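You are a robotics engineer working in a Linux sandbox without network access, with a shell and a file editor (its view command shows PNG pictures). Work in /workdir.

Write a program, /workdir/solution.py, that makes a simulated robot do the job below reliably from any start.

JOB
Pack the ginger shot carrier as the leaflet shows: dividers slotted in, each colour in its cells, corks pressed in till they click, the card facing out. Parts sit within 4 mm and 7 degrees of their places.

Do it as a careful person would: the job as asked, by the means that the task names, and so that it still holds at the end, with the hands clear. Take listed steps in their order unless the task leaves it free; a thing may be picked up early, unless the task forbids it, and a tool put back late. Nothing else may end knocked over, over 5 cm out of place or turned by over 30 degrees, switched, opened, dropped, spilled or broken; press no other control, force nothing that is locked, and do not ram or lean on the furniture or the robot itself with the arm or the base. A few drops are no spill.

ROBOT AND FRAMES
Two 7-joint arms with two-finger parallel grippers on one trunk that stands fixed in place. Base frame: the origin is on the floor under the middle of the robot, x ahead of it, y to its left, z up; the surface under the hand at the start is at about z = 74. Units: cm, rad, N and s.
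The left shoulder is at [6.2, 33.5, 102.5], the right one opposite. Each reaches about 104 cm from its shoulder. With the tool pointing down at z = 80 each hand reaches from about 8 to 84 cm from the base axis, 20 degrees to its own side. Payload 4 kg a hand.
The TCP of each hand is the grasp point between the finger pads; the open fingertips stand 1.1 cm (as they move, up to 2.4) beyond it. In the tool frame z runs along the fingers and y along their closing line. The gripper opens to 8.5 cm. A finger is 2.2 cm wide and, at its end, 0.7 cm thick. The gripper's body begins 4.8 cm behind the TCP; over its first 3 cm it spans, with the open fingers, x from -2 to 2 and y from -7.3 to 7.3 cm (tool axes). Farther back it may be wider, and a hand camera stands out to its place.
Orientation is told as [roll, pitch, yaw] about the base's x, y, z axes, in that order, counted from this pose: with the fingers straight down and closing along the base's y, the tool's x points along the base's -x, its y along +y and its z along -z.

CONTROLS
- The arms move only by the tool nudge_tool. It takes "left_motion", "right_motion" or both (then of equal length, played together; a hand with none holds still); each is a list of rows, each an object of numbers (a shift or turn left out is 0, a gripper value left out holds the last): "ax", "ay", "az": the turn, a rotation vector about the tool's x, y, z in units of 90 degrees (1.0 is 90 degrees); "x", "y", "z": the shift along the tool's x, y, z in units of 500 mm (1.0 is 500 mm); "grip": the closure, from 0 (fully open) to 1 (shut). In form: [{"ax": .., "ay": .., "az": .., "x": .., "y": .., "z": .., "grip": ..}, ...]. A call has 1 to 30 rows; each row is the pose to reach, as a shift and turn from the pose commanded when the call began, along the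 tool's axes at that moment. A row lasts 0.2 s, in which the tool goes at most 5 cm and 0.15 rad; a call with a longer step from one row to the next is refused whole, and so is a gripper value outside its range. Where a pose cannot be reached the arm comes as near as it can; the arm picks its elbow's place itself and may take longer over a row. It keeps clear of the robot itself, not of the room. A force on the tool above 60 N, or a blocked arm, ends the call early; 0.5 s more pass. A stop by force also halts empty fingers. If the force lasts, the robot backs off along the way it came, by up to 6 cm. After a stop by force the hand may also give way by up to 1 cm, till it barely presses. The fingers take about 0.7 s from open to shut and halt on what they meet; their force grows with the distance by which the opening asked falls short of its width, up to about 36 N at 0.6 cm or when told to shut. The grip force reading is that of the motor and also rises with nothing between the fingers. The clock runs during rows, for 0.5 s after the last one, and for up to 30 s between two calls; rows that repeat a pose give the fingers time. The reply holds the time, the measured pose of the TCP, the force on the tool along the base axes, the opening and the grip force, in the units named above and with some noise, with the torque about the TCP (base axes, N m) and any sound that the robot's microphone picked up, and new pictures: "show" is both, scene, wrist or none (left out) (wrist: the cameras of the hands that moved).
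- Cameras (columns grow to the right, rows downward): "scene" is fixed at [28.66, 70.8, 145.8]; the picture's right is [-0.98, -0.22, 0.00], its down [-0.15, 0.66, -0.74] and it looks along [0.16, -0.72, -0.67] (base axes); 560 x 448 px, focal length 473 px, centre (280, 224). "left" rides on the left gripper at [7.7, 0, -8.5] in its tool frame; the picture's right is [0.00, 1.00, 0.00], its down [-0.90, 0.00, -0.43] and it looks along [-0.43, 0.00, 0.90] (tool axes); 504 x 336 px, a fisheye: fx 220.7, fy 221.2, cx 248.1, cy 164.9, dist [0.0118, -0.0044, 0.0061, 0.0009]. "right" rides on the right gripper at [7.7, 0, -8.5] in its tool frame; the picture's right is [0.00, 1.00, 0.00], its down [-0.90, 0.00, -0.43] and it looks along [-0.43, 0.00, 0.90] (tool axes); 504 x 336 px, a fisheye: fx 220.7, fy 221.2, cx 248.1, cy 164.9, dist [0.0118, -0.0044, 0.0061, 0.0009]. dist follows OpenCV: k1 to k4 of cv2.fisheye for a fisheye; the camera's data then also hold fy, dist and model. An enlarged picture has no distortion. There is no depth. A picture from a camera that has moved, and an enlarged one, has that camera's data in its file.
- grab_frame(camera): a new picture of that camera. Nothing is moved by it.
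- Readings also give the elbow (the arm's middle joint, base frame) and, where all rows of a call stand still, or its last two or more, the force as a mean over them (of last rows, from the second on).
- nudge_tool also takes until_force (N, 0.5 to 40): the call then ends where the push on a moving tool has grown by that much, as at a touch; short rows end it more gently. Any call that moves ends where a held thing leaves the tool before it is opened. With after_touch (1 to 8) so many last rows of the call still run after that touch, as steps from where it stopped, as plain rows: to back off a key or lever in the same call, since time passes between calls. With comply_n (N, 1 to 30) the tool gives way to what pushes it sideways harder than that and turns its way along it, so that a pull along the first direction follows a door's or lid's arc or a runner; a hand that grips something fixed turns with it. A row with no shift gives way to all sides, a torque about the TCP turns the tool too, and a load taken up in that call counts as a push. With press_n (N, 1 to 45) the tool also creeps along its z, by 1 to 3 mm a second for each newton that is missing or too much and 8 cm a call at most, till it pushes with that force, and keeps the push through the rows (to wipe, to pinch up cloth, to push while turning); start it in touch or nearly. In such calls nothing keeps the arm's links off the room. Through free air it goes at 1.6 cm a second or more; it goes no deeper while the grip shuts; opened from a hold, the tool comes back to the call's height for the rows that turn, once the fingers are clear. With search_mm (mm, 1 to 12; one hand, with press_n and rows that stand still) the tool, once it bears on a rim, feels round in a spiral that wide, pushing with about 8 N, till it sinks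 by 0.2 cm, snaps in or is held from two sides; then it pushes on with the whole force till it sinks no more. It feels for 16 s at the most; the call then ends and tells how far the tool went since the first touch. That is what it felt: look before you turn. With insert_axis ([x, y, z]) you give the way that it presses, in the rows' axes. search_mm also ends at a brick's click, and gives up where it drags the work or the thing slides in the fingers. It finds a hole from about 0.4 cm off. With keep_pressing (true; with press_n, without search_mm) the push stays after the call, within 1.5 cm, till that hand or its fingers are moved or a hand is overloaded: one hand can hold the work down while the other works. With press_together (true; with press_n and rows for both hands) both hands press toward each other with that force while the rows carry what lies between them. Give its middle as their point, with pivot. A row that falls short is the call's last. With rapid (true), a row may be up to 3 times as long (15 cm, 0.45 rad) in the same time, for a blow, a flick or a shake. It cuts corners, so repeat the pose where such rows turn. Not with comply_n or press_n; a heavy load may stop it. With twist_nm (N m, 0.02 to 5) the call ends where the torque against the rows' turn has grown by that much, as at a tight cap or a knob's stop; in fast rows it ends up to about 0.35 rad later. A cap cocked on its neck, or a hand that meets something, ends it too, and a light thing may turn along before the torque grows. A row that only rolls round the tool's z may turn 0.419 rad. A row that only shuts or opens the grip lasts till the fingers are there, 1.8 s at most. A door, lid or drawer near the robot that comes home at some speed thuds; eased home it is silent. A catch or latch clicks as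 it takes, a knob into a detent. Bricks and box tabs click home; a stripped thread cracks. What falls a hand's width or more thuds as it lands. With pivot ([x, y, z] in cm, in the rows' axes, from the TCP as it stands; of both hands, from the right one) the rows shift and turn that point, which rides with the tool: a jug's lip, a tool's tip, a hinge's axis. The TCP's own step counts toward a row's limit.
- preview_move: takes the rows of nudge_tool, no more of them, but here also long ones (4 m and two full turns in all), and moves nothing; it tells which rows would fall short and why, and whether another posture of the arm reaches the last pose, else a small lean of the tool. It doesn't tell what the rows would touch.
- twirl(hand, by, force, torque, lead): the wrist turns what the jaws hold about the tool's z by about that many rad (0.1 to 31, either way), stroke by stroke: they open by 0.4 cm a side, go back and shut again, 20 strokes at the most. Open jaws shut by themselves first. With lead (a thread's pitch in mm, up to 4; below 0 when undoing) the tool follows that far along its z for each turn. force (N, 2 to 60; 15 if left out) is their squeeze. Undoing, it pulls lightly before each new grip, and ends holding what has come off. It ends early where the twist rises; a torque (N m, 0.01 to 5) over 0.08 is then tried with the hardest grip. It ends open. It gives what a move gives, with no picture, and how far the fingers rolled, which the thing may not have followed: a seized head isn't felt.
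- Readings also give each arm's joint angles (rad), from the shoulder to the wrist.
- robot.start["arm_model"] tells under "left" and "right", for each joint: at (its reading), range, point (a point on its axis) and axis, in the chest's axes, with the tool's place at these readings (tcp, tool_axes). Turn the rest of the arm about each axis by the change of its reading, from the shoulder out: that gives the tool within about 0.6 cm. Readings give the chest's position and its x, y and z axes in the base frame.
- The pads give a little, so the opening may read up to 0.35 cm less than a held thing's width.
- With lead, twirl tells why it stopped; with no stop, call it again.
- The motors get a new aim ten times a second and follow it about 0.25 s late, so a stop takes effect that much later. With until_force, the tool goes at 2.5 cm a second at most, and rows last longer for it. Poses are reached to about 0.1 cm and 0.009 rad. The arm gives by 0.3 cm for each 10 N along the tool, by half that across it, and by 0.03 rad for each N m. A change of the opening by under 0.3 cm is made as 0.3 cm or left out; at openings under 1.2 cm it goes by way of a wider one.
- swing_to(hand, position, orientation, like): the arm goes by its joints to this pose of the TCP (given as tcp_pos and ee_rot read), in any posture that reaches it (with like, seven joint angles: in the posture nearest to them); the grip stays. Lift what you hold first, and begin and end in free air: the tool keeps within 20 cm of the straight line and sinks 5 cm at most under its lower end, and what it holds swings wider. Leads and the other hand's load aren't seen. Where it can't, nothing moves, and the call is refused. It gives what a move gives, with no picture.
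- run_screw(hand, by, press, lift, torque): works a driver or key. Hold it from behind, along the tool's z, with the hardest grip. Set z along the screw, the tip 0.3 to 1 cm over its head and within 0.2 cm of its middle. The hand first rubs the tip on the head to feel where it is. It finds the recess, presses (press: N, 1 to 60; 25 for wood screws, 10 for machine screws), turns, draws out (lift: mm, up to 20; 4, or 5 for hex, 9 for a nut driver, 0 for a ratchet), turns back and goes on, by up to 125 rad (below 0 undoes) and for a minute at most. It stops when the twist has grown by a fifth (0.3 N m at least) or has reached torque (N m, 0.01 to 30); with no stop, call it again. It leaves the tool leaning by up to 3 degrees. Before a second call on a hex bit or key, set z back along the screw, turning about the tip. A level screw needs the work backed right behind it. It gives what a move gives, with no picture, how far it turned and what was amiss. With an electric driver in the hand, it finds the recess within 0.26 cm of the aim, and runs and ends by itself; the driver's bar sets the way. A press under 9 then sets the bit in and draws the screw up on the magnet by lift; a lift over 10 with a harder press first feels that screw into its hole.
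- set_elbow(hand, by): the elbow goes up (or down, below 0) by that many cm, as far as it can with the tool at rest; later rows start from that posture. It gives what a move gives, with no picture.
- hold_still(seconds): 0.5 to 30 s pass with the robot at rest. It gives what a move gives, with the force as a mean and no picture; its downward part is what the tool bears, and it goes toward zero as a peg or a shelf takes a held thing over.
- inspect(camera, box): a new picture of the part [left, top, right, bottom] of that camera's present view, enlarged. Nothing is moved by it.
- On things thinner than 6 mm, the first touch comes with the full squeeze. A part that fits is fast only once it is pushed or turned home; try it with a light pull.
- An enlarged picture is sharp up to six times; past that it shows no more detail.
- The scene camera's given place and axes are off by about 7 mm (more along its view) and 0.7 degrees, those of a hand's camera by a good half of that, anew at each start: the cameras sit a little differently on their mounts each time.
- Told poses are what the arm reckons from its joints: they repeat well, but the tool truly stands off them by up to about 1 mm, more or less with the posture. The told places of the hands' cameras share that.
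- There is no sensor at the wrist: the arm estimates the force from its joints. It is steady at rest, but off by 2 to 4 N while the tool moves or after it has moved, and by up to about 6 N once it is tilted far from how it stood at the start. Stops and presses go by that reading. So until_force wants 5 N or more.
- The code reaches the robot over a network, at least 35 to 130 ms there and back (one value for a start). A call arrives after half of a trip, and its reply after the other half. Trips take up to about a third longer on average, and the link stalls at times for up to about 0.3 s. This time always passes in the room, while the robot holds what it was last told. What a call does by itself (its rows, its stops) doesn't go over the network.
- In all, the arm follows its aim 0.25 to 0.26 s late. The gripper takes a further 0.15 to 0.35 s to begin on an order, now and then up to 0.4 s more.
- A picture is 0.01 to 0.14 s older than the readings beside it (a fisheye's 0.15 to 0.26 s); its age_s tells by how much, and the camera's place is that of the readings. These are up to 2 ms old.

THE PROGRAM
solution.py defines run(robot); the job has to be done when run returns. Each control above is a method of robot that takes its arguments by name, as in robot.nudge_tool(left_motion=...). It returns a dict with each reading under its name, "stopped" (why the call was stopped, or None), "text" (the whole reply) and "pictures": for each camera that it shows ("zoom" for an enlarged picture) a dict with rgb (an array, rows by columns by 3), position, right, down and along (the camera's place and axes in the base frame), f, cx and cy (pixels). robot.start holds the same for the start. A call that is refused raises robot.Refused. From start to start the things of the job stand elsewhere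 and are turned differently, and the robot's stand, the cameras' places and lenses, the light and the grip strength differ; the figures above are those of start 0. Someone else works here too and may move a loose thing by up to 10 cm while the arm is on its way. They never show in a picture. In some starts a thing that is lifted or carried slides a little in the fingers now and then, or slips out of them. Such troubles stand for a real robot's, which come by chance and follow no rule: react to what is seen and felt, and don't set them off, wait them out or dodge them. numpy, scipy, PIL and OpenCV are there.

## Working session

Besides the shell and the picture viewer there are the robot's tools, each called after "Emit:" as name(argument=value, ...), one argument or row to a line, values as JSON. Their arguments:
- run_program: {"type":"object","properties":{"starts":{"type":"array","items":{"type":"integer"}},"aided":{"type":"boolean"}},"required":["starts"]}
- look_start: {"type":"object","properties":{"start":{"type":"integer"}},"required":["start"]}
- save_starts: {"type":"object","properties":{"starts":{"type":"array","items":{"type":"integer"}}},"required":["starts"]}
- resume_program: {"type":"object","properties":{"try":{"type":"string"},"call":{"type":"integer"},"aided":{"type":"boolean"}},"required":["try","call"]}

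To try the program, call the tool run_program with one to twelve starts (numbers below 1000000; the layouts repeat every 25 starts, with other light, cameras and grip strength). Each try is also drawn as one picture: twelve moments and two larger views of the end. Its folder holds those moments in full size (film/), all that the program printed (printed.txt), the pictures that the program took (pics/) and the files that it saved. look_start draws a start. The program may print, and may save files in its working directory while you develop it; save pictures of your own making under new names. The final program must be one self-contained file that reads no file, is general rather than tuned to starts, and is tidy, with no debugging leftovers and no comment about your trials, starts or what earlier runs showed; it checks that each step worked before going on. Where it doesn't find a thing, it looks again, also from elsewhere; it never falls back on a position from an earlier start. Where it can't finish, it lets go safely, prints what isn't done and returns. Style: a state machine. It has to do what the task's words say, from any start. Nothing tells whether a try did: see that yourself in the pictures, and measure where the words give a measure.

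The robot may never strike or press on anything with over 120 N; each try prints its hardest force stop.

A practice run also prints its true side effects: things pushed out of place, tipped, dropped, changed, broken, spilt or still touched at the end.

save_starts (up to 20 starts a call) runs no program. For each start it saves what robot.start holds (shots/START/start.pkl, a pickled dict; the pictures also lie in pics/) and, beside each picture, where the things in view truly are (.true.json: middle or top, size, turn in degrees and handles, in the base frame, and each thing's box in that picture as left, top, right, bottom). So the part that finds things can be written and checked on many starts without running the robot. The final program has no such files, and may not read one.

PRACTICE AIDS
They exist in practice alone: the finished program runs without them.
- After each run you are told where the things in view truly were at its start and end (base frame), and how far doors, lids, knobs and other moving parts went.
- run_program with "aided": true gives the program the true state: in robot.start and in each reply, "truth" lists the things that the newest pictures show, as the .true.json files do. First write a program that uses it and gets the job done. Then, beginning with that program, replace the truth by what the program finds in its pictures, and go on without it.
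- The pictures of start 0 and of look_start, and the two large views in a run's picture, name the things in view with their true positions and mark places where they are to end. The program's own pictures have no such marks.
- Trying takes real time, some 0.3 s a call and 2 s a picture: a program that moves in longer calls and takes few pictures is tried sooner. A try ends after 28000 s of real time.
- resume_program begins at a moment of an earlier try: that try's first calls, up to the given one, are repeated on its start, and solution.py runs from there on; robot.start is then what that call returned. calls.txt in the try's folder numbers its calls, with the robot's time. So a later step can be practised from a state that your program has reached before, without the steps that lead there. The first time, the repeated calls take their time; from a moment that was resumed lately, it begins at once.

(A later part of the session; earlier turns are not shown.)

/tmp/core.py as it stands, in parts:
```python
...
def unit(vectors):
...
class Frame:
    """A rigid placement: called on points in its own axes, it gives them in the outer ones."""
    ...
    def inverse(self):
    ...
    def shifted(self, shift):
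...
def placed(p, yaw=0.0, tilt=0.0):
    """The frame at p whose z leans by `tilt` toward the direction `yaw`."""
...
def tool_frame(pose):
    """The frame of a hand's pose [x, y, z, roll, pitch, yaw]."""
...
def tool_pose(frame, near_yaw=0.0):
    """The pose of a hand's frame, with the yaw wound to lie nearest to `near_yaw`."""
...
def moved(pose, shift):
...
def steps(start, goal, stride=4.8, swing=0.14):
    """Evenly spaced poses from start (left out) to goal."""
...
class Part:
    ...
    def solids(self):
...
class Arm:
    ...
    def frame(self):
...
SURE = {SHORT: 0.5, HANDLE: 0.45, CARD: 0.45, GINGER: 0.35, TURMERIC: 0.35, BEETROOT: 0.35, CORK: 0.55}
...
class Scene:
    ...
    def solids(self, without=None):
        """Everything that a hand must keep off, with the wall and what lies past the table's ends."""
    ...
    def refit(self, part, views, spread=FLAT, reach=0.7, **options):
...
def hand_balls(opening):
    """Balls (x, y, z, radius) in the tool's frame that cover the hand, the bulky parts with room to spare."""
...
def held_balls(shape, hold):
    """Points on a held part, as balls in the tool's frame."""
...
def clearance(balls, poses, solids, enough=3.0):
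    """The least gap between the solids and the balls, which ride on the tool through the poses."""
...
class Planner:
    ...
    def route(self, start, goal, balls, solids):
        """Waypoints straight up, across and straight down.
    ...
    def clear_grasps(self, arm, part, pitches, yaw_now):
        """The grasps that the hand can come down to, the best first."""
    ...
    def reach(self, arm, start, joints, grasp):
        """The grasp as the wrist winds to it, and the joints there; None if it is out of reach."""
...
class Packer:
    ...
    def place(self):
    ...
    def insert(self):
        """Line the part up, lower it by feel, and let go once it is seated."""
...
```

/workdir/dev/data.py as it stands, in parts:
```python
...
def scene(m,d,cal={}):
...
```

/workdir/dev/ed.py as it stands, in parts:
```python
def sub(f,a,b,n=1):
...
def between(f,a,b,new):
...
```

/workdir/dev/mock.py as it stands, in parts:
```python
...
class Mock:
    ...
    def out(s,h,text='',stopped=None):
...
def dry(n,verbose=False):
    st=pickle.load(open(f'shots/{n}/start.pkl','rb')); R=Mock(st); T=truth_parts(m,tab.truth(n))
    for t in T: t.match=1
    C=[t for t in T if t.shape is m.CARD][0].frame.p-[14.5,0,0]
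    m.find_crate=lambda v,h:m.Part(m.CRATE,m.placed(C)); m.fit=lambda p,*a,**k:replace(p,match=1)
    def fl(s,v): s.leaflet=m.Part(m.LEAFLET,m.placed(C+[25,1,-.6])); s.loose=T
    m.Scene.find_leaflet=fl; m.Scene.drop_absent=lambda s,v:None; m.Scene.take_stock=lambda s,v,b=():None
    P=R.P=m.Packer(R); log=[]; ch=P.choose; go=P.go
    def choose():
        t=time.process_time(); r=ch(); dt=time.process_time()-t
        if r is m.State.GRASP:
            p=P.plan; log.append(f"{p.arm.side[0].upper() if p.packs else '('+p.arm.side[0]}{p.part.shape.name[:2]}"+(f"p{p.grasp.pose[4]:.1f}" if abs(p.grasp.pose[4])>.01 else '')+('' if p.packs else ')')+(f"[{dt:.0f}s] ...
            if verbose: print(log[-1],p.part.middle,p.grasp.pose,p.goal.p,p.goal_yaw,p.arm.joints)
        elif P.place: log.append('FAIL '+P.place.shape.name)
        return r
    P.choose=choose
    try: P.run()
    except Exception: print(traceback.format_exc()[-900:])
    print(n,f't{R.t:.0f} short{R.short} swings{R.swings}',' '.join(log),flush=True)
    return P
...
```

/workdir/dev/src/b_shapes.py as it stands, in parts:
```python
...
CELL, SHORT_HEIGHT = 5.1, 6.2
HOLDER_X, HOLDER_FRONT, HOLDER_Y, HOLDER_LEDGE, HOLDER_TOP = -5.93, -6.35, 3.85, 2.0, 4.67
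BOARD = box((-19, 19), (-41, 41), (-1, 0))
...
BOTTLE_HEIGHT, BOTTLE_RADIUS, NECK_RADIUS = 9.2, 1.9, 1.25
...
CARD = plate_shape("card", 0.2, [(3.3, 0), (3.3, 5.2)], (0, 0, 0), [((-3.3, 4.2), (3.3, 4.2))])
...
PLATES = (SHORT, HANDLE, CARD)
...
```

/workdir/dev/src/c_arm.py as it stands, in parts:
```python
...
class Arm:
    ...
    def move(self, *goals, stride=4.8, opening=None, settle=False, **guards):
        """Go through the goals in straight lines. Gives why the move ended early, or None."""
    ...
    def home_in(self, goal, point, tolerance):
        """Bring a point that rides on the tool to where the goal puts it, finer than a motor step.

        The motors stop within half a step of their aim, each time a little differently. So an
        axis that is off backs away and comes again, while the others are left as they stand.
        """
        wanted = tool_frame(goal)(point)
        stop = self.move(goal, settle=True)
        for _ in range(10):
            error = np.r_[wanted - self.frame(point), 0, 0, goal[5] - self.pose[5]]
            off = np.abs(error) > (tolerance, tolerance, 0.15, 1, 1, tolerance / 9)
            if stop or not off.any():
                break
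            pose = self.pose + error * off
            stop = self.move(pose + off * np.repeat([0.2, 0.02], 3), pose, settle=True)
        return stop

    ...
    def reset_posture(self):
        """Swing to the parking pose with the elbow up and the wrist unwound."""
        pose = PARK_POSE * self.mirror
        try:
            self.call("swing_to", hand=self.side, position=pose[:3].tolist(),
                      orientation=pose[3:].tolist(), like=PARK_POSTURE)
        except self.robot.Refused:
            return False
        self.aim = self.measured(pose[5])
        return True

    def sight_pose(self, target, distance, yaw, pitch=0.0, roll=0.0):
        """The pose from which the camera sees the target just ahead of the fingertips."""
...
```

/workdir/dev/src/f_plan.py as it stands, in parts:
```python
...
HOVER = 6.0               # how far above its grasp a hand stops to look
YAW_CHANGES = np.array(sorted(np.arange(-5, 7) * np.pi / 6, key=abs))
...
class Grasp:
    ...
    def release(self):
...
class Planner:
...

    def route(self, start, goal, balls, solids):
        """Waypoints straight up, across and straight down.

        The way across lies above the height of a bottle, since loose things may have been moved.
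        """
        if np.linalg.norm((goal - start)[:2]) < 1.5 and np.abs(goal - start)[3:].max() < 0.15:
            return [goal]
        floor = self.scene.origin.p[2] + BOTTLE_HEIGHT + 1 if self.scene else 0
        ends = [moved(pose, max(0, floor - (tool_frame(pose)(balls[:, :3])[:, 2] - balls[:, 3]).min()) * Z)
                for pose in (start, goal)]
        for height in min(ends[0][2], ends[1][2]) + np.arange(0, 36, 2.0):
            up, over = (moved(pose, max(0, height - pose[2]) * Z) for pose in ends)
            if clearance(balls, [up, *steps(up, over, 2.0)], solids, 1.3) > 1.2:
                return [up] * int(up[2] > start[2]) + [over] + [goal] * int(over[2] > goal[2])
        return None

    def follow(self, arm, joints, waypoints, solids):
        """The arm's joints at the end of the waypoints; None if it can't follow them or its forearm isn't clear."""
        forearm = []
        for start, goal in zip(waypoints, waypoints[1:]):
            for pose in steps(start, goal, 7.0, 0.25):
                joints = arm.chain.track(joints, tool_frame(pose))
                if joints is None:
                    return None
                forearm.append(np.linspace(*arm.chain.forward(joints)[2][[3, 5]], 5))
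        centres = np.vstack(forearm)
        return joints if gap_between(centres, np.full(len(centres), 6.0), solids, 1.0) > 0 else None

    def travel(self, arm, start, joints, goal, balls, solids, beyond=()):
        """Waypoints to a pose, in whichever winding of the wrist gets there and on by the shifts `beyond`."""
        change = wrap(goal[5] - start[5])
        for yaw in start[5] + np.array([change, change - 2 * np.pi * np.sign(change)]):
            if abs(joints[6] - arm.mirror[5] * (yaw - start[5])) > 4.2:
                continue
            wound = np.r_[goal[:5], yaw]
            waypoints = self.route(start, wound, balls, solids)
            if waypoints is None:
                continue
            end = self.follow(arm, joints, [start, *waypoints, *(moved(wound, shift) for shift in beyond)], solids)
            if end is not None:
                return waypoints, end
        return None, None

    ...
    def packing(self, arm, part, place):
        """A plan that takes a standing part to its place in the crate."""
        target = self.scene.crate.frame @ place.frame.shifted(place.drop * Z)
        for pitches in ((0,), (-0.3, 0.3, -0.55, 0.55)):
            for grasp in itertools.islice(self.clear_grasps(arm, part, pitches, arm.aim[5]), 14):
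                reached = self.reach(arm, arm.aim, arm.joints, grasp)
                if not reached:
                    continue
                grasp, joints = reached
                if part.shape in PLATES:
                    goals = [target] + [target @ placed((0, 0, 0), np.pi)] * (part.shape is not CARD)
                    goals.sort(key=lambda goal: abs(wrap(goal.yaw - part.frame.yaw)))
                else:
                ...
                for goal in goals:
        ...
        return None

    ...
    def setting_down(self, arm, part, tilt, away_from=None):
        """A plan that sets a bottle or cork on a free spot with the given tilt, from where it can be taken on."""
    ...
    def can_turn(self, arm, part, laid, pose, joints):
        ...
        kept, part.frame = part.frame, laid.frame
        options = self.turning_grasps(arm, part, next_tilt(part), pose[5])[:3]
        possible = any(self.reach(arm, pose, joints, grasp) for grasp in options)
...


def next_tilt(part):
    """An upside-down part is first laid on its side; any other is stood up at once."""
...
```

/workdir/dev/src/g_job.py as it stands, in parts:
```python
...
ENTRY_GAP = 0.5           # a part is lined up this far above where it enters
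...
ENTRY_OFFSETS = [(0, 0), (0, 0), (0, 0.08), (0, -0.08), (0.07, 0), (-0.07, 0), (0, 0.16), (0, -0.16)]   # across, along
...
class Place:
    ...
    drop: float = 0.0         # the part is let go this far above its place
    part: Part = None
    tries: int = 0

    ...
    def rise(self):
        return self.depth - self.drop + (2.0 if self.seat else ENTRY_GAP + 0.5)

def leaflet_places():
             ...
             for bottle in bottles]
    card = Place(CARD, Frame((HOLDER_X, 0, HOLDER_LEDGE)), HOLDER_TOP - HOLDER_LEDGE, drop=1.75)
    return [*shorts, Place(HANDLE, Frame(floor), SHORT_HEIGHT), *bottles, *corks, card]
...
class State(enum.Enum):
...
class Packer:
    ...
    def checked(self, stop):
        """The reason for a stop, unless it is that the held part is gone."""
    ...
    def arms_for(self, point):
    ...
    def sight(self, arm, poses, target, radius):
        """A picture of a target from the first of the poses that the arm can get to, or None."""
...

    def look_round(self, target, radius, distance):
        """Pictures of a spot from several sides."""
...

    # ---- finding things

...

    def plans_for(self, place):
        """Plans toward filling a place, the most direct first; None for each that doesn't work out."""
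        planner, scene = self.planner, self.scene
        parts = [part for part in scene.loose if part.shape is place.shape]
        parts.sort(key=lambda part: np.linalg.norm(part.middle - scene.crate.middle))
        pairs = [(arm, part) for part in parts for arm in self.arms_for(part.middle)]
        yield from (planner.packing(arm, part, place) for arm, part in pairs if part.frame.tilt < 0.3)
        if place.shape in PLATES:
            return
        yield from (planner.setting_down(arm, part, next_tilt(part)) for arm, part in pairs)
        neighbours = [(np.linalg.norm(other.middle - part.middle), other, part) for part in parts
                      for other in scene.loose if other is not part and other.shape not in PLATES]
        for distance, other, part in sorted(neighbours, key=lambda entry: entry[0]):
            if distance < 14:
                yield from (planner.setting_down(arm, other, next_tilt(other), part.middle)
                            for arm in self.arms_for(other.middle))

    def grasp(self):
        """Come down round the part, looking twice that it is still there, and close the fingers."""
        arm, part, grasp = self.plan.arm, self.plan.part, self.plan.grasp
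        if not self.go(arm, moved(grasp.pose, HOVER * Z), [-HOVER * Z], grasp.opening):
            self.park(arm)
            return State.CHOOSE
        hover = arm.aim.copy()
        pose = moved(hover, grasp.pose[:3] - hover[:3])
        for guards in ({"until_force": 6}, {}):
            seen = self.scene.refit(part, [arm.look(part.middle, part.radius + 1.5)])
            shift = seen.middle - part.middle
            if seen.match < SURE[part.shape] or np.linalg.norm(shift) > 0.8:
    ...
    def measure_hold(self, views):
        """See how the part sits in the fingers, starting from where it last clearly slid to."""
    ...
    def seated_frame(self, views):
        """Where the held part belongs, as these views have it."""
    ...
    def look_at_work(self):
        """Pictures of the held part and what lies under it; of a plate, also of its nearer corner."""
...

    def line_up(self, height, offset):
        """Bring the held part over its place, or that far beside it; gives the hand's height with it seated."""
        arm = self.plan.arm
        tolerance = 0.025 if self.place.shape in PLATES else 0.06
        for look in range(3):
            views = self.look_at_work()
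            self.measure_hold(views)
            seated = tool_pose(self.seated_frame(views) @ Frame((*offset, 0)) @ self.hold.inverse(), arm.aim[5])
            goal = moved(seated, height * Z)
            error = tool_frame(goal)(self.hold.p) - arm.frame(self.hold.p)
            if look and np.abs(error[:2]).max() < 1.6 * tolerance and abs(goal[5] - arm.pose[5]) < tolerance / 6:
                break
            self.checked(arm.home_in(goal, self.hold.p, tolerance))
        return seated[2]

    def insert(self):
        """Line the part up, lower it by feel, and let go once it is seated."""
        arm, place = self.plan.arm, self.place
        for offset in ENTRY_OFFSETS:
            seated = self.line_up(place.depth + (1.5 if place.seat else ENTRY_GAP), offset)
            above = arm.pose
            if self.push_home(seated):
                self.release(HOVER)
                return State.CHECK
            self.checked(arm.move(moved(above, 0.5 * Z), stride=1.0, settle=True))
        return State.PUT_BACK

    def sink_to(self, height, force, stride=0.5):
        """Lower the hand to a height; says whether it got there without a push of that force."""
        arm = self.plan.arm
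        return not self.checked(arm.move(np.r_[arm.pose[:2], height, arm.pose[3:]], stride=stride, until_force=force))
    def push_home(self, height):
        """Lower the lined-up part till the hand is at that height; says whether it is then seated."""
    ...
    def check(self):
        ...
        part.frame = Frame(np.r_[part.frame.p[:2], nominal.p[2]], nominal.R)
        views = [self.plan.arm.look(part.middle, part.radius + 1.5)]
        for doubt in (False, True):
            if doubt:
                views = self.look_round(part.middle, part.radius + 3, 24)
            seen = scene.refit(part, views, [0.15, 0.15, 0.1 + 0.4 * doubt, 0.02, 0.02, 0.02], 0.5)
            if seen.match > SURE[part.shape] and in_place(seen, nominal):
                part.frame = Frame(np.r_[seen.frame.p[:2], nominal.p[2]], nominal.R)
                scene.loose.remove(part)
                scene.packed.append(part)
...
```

View /workdir/view/a.png

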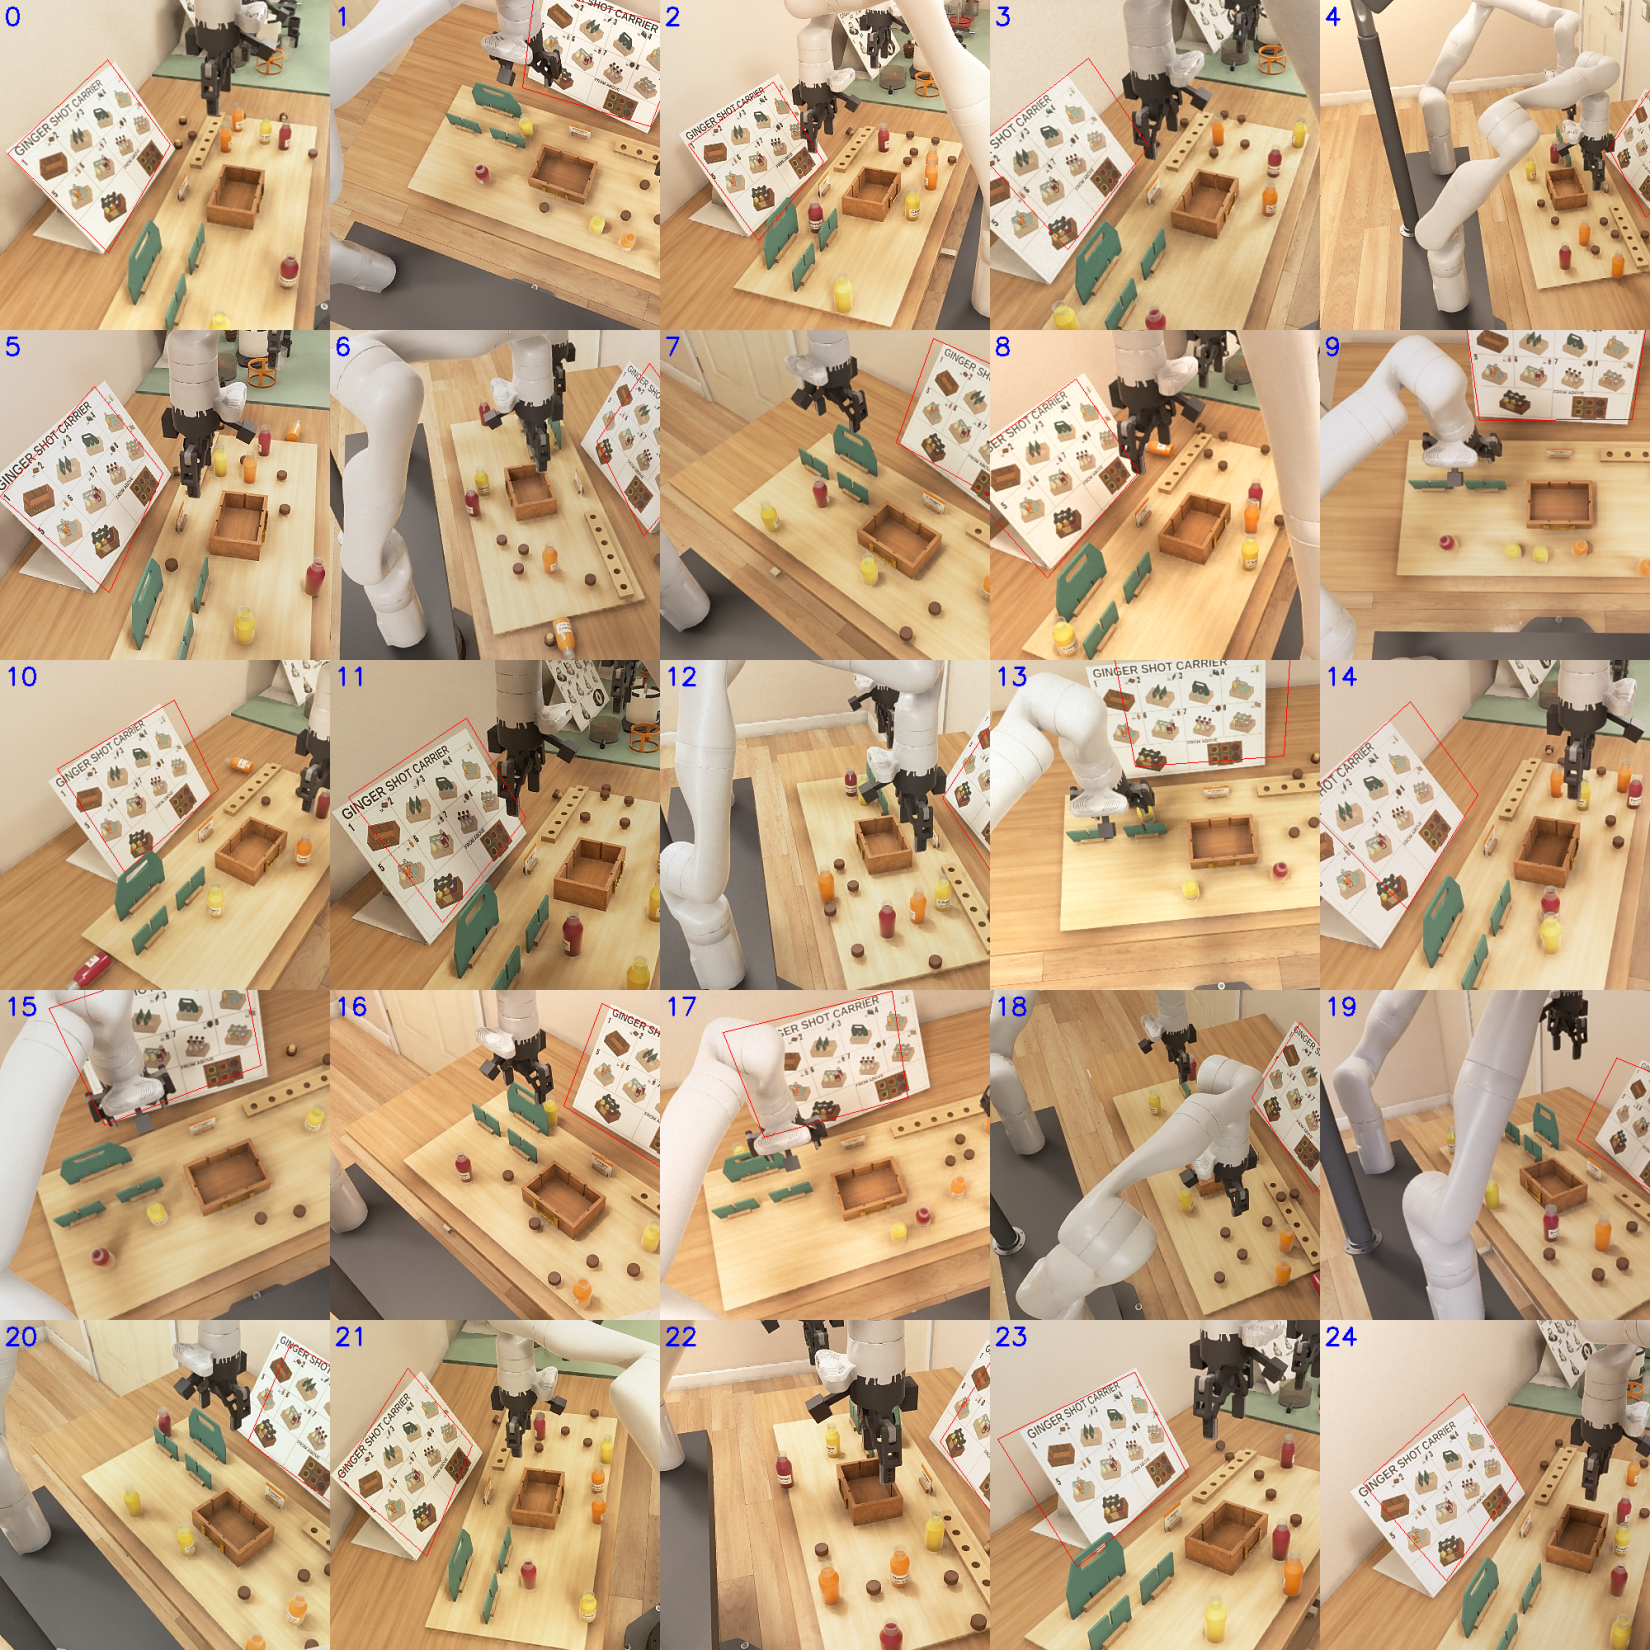

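```bash
cd /workdir; cat > /tmp/q6.py <<'E'
import sys; sys.path.insert(0,'/workdir/dev')
import mock,numpy as np,itertools
m=mock.m; P=mock.dry(13); pl=P.planner; arm=P.arms[1]; part=[p for p in P.scene.loose][0]; place=P.place
target=P.scene.crate.frame@place.frame.shifted(place.drop*m.Z)
for pitches in ((0,),(-.3,.3,-.55,.55)):
  for g in itertools.islice(pl.clear_grasps(arm,part,pitches,arm.aim[5]),14):
    r=pl.reach(arm,arm.aim,arm.joints,g); s=''
    if r:
        pose=m.tool_pose(target@g.hold.inverse(),r[0].pose[5]); balls=np.vstack([m.hand_balls(g.width),m.held_balls(part.shape,g.hold)])
        s=(r[1][3].round(2),m.clearance(m.hand_balls(g.release),[pose],pl.solids(arm,part)).round(2),np.array(pl.route(r[0].pose,m.moved(pose,2*m.Z),balls,pl.solids(arm,part)))[:,2])
    print(g.pose.round(1),g.opening,round(g.cost,2),s)
E
python3 /tmp/q6.py | sed 's/np.float64//g' | cut -c1-150
```

```text
13 t484 short0 swings4 Lsh Lsh Lha Lgi Lgi Rtu Rtu Rbe Rbe Rco Rco Rco Rco Rco (rcop0.8) (rcop0.8) Rco FAIL card FAIL card FAIL card
[67.5 -4.  81.7  0.   0.  -1.6] 1.8 0.0 ((0.73), (-0.08), array([97.932, 97.932, 87.482]))
[67.5 -4.  81.7  0.   0.   1.6] 1.8 0.16 ((0.75), (-0.08), array([97.932, 97.932, 87.482]))
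[67.5 -4.  81.7  0.   0.  -1.6] 1.1 0.3 ((0.73), (-0.08), array([97.932, 97.932, 87.482]))
[67.5 -4.  81.7  0.   0.   1.6] 1.1 0.46 ((0.75), (-0.08), array([97.932, 97.932, 87.482]))
[67.5 -2.5 81.7  0.   0.  -1.6] 1.8 0.5 ((0.68), (0.18), array([97.932, 97.932, 87.482]))
[67.5 -5.5 81.7  0.   0.  -1.6] 1.8 0.5 ((0.78), (0.18), array([97.932, 97.932, 87.482]))
[67.5 -5.5 81.7  0.   0.   1.6] 1.8 0.66 ((0.79), (0.18), array([97.932, 97.932, 87.482]))
[67.5 -2.5 81.7  0.   0.   1.6] 1.8 0.66 ((0.69), (0.18), array([97.932, 97.932, 87.482]))
[67.5 -2.5 81.7  0.   0.  -1.6] 1.1 0.8 ((0.68), (0.18), array([97.932, 97.932, 87.482]))
[67.5 -5.5 81.7  0.   0.  -1.6] 1.1 0.8 ((0.78), (0.18), array([97.932, 97.932, 87.482]))
[67.5 -5.5 81.7  0.   0.   1.6] 1.1 0.96 ((0.79), (0.18), array([97.932, 97.932, 87.482]))
[67.5 -2.5 81.7  0.   0.   1.6] 1.1 0.96 ((0.69), (0.18), array([97.932, 97.932, 87.482]))
[67.5 -3.5 81.7  0.  -0.3 -1.6] 1.8 0.3 
[67.5 -4.5 81.7  0.   0.3 -1.6] 1.8 0.3 ((0.98), (-0.05), array([97.864, 97.864, 87.414]))
[67.5 -4.5 81.7  0.  -0.3  1.6] 1.8 0.46 ((0.99), (-0.05), array([97.864, 97.864, 87.414]))
[67.5 -3.5 81.7  0.   0.3  1.6] 1.8 0.46 
[67.5 -3.2 81.5  0.  -0.6 -1.6] 1.8 0.55 
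[67.5 -4.8 81.5  0.   0.6 -1.6] 1.8 0.55 ((1.1), (-0.41), array([97.706, 97.706, 87.256]))
[67.5 -3.5 81.7  0.  -0.3 -1.6] 1.1 0.6 
[67.5 -4.5 81.7  0.   0.3 -1.6] 1.1 0.6 ((0.98), (-0.05), array([97.864, 97.864, 87.414]))
[67.5 -4.8 81.5  0.  -0.6  1.6] 1.8 0.71 ((1.11), (-0.41), array([97.706, 97.706, 87.256]))
[67.5 -3.2 81.5  0.   0.6  1.6] 1.8 0.71 
[67.5 -4.5 81.7  0.  -0.3  1.6] 1.1 0.76 ((0.99), (-0.05), array([97.864, 97.864, 87.414]))
[67.5 -3.5 81.7  0.   0.3  1.6] 1.1 0.76 
[67.5 -2.  81.7  0.  -0.3 -1.6] 1.8 0.8 
[67.5 -5.  81.7  0.  -0.3 -1.6] 1.8 0.8 
```

```bash
cd /workdir/dev; python3 - <<'E'
from ed import *
between('f_plan.py','    def route(self','    def follow(self','''    def route(self, start, goal, balls, solids, shoulder=None):
        """Waypoints up, across and down; given a shoulder, the ways up and down slant toward it where it is far.

        The way across lies above the height of a bottle, since loose things may have been moved.
        """
        if np.linalg.norm((goal - start)[:2]) < 1.5 and np.abs(goal - start)[3:].max() < 0.15:
            return [goal]
        floor = self.scene.origin.p[2] + BOTTLE_HEIGHT + 1 if self.scene else 0
        lows = [pose[2] + max(0, floor - (tool_frame(pose)(balls[:, :3])[:, 2] - balls[:, 3]).min())
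                for pose in (start, goal)]
        for height in min(lows) + np.arange(0, 36, 2.0):
            legs = []
            for pose, low in zip((start, goal), lows):
                top = moved(pose, (max(height, low) - pose[2]) * Z)
                inward = np.zeros(3) if shoulder is None else (shoulder - pose[:3]) * (1, 1, 0)
                pull = np.clip(np.linalg.norm(inward) - 54, 0, 10)
                legs.append([moved(pose, min(3.2, top[2] - pose[2]) * Z), moved(top, pull * unit(inward))] if pull else [top])
            way = legs[0] + legs[1][::-1]
            poses = [way[0]] + [pose for leg in zip(way, way[1:]) for pose in steps(*leg, 2.0)]
            if clearance(balls, poses, solids, 1.3) > 1.2:
                return [pose for before, pose in zip([start] + way, way + [goal]) if not np.allclose(before, pose)]
        return None

''')
sub('f_plan.py','''        for yaw in start[5] + np.array([change, change - 2 * np.pi * np.sign(change)]):
''','''        yaws = start[5] + np.array([change, change - 2 * np.pi * np.sign(change)])
        for yaw, shoulder in itertools.product(yaws, (None, arm.chain.points[1])):
''')
sub('f_plan.py','self.route(start, wound, balls, solids)','self.route(start, wound, balls, solids, shoulder)')
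sub('f_plan.py','''            for grasp in itertools.islice(self.clear_grasps(arm, part, pitches, arm.aim[5]), 14):''','''            for grasp in itertools.islice(self.clear_grasps(arm, part, pitches, arm.aim[5]), 24):''')
between('g_job.py','    def plans_for(self','    def grasp(self','''    def plans_for(self, place):
        """Plans toward filling a place, the most direct first; None for each that doesn't work out."""
        planner, scene = self.planner, self.scene
        parts = [part for part in scene.loose if part.shape is place.shape]
        parts.sort(key=lambda part: np.linalg.norm(part.middle - scene.crate.middle))
        yield from self.plans_with(parts, place)
        for part in parts:
            near = [other for other in scene.loose if other.shape not in PLATES
                    and 0 < np.linalg.norm(other.middle - part.middle) < 15]
            near.sort(key=lambda other: np.linalg.norm(other.middle - part.middle))
            for count, other in enumerate(near, 1):
                loose, scene.loose = scene.loose, [kept for kept in scene.loose if kept not in near[:count]]
                in_the_way = any(self.plans_with([part], place))
                scene.loose = loose
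                if in_the_way:
                    yield from (planner.setting_down(arm, other, tilt, part.middle)
                                for tilt in tilts_for(other) for arm in self.arms_for(other.middle))

    def plans_with(self, parts, place):
        """Plans that pack one of the parts, else that turn one toward upright, else that carry one to more room."""
        pairs = [(arm, part) for part in parts for arm in self.arms_for(part.middle)]
        yield from (self.planner.packing(arm, part, place) for arm, part in pairs if part.frame.tilt < 0.3)
        if place.shape not in PLATES:
            for step in (0, 1):
                yield from (self.planner.setting_down(arm, part, tilt)
                            for arm, part in pairs for tilt in tilts_for(part)[step:step + 1])

''')
sub('f_plan.py','next_tilt(part), pose[5])','tilts_for(part)[0], pose[5])')
between('f_plan.py','def next_tilt',None,'''def tilts_for(part):
    """How to set a part down: a quarter turn nearer to upright, or else as it is."""
    quarters = round(part.frame.tilt / (np.pi / 2))
    return [quarter * np.pi / 2 for quarter in (quarters - 1, quarters) if quarter >= 0]
''')
# card measured in front of the holder
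sub('g_job.py','''    part: Part = None
    tries''','''    ahead: float = 0.0        # its hold is measured this far in front of the crate, over the bare board
    part: Part = None
    tries''')
sub('g_job.py','drop=1.75)','drop=1.75, ahead=1.6)')
sub('b_shapes.py','= -5.93,','= -5.91,')
sub('c_arm.py','pose + off * np.repeat([0.2, 0.02], 3)','pose + off * (-0.2, -0.2, 0.2, 0, 0, 0.02)')
sub('g_job.py','''        arm = self.plan.arm
        tolerance = 0.025 if self.place.shape in PLATES else 0.06
''','''        arm, ahead = self.plan.arm, self.scene.crate.frame.R @ (-self.place.ahead * X)
        tolerance = 0.025 if self.place.shape in PLATES else 0.06
''')
sub('g_job.py','''            error = tool_frame(goal)(self.hold.p) - arm.frame(self.hold.p)
            if look''','''            if self.place.ahead:
                self.checked(arm.home_in(goal, self.hold.p, tolerance))
                break
            error = tool_frame(goal)(self.hold.p) - arm.frame(self.hold.p)
            if look''')
between('g_job.py','    def line_up(self','    def sink_to(self','''    def line_up(self, height, offset):
        """Bring the held part over its place, or that far beside it; gives the hand's height with it seated."""
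        arm, place = self.plan.arm, self.place
        tolerance = 0.025 if place.shape in PLATES else 0.06
        if place.ahead:
            self.checked(arm.move(moved(arm.aim, self.scene.crate.frame.R @ (-place.ahead * X)), settle=True))
        for look in range(1 if place.ahead else 3):
            views = self.look_at_work()
            self.measure_hold(views)
            seated = tool_pose(self.seated_frame(views) @ Frame((*offset, 0)) @ self.hold.inverse(), arm.aim[5])
            goal = moved(seated, height * Z)
            error = tool_frame(goal)(self.hold.p) - arm.frame(self.hold.p)
            if look and np.abs(error[:2]).max() < 1.6 * tolerance and abs(goal[5] - arm.pose[5]) < tolerance / 6:
                break
            self.checked(arm.home_in(goal, self.hold.p, tolerance))
        return seated[2]

    def insert(self):
        """Line the part up, lower it by feel, and let go once it is seated."""
        arm, place = self.plan.arm, self.place
        for offset in ENTRY_OFFSETS:
            seated = self.line_up(place.depth + (1.5 if place.seat else ENTRY_GAP), offset)
            above = arm.pose
            if self.push_home(seated):
                self.release(HOVER)
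                return State.CHECK
            self.checked(arm.move(moved(above, 0.7 * Z), stride=1.0, settle=True))
        return State.PUT_BACK

''')
sub('g_job.py','''                return False
            before = self.hold
''','''                return False
            if place.shape is CARD:
                return True
            before = self.hold
''')
sub('g_job.py','''                return False
            if place.shape is CARD:
                return True
        if not self.sink_to(height + 0.6''','''                return False
        if not self.sink_to(height + 0.6''')
sub('g_job.py','(2.0 if self.seat else ENTRY_GAP + 0.5)','(2.0 if self.seat else ENTRY_GAP + 0.7)')
between('g_job.py','        views = [self.plan.arm.look(part.middle, part.radius + 1.5)]\n        for doubt','            if seen.match > SURE[part.shape] and in_place','''        for doubt in (False, True):
            if doubt or part.shape in PLATES:
                views = self.look_round(part.middle, part.radius + 2, 24, nominal.yaw if part.shape in PLATES else None)
            else:
                views = [self.plan.arm.look(part.middle, part.radius + 1.5)]
            seen = scene.refit(part, views, [0.15, 0.15, 0.1 + 0.4 * doubt, 0.02, 0.02, 0.02], 0.5)
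''')
between('g_job.py','    def look_round(self','    # ---- finding things','''    def look_round(self, target, radius, distance, facing=None):
        """Pictures of a spot from several sides; if it can be, with the hand's yaw near `facing`."""
        for arm, farther in itertools.product(self.arms_for(target), (0, 7)):
            yaws = (arm.aim[5] if facing is None else facing) + YAW_CHANGES
            views = [self.sight(arm, [arm.sight_pose(target, distance + farther, yaw, pitch, roll) for yaw in yaws],
                                target, radius) for pitch, roll in ((0.1, 0.3), (0.1, -0.3), (-0.35, 0))]
            views = [view for view in views if view]
            if len(views) > 1:
                return views
        return []

''')
sub('/workdir/dev/mock.py',"m.placed(C+[25,1,-.6])","m.placed(C+[rng.uniform(24,28),rng.uniform(-6,8),-.6],rng.uniform(-.1,.1))")
sub('/workdir/dev/mock.py',"    for t in T: t.match=1","    rng=np.random.default_rng(n)\n    for t in T: t.match=1")
E
cd ..; (timeout 1500 python3 dev/mock.py 0 1 2 3 4 5 6 7 8 9 10 > /tmp/mock1.txt 2>&1 &) ; timeout 550 python3 dev/mock.py 11 13 14 15 16 17 18 19 20 21 22 23 24 | sed 's/Lsh Lsh Lha //'; sleep 20; sed 's/Lsh Lsh Lha //' /tmp/mock1.txt
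```

```text
11 t457 short0 swings2 Lgi Lgip-0.3 Rtu Rtu Lbe Rbe Rco Rco Rco Rco Rco (rcop-0.3) Rco Rca
13 t489 short0 swings2 Lgi Lgi Rtu Rtu Rbe Rbe Rco Rco Rco Rco Rco (rcop0.8) (rcop0.8) Rco Rca
14 t470 short0 swings2 Rgi Lgi Rtu Rtu Lbe Rbe Rco Rco Rco Rco Rco (rcop0.5) Rco Rca
15 t521 short0 swings3 Lgi Rgi Rtu Rtu Lbe Rbep-0.3 Rco Rco Rco Rco (rcop-0.8) (rcop-0.8) Rco (rcop-0.8) (rcop-0.8) Rco Rca
16 t494 short0 swings3 Rgi Lgi Rtu Rtu Lbe Rbe Rco Lco Rco Rco Rco (rcop0.8) (rcop0.8) Rco Rca
17 t439 short0 swings2 Lgi Lgi Rtu Rtu Rbe Rbe Rco Rco Rco Rco Rco Rco Rca
18 t486 short0 swings3 Rgi Lgi Rtu Rtu Lbe (rbep0.8) Rbe Rco Rco Rco Rco Rco Rco Rca
19 t499 short0 swings2 Rgi Lgi Rtu (rtup0.8) Rtu Rbe Lbe Rco Rcop-0.3 Rco Rco Rco Rco Rca
20 t474 short1 swings3 Lgi Lgi Rtu Rtup-0.3 Lbe (rbep0.8) Lbe Rco Rco Rco Rco Rco Rco Rca
21 t462 short0 swings3 Rgi Lgi Ltu Rtu Lbe Rbe Rco Rco Rco Rco Rco FAIL cork FAIL cork FAIL cork
22 t444 short0 swings3 Lgi Rgi Rtu Rtu Lbe Rbe Rco Rco Rco Rco Rco FAIL cork FAIL cork FAIL cork
23 t454 short0 swings3 Lgi Rgi Ltu Rtu Rbe Rbe Rco Rco Rco Rco (rcop-0.1) Rco FAIL cork FAIL cork FAIL cork
24 t479 short0 swings2 Rgi Lgi Rtu Rtup-0.3 Rbe Rbe Rcop0.3 Rco Rco Rco Rco Rco Rca
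0 t558 short0 swings4 Rgi Lgi Rtu Rtu Lbe Rbe Rcop0.3 Rco Rco (rcop0.8) (rcop0.6) Rco (rcop-0.8) (rcop-0.6) Rco (rco) (rcop-0.6) Rco Rca
1 t482 short0 swings2 Rgi Lgi Rtu (rtu) (rtup-0.8) Rtu Lbe Rbe Rco Rco Rco Rco Rco Rco Rca
2 t441 short0 swings3 Lgi Lgi Rtu Rtu Lbe Rbe Rco Rco Rcop0.3 Rco Rco FAIL cork FAIL cork FAIL cork
3 t438 short0 swings2 Rgi Lgi Ltu Rtu Rbe Lbe Rco Rco Rco Rco Rco FAIL cork FAIL cork FAIL cork
4 t474 short0 swings3 Lgi (lgi) (lgip-0.8) Lgi Rtu Rtu Lbe Rbe Rco Rco Rco Rco Rco Rco Rca
5 t561 short0 swings4 Rgi Lgi Rtu (rtup0.8) Rtu Lbe Rbe Rco Lco Rco Rco (rcop-0.8) (rcop-0.8) Rco (rco) (rcop-0.6) Rco Rca
6 t544 short0 swings3 Lgi Lgi Rtu (rco) (rtu) (rtup-0.6) Rtu Rbe Lbe Rco Rco Rco Rco (rcop0.8) (rcop0.8) Rco (rcop0.5) Rco Rca
7 t546 short0 swings2 Lgi Lgi Rtu Rtu Lbe Rbe Rco Rco Rco (rcop0.8) (rcop0.8) Rco (rco) (rcop0.6) Rco (rco) (rcop0.6) Rco Rca
8 t501 short0 swings3 Lgi Lgi Ltu (rtu) (ltup0.8) Ltu Rbe Rbe Rco Rco Rco Rco Rco (rcop-0.3) Rco Rca
9 t483 short0 swings2 Lgi Lgi Ltu Rtu Lbe (rbe) (rbep0.8) Rbe Rco Rco Rco Rco Rco Rco Rca
10 t571 short0 swings2 Lgi Rgi Rtu (rtup0.2) (rtup0.6) Rtu Rbe (lbe) (lbep0.6) Lbe Rco Rco Rco Rco Rco (rcop-0.8) (rcop-0.8) Rco Rca
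```

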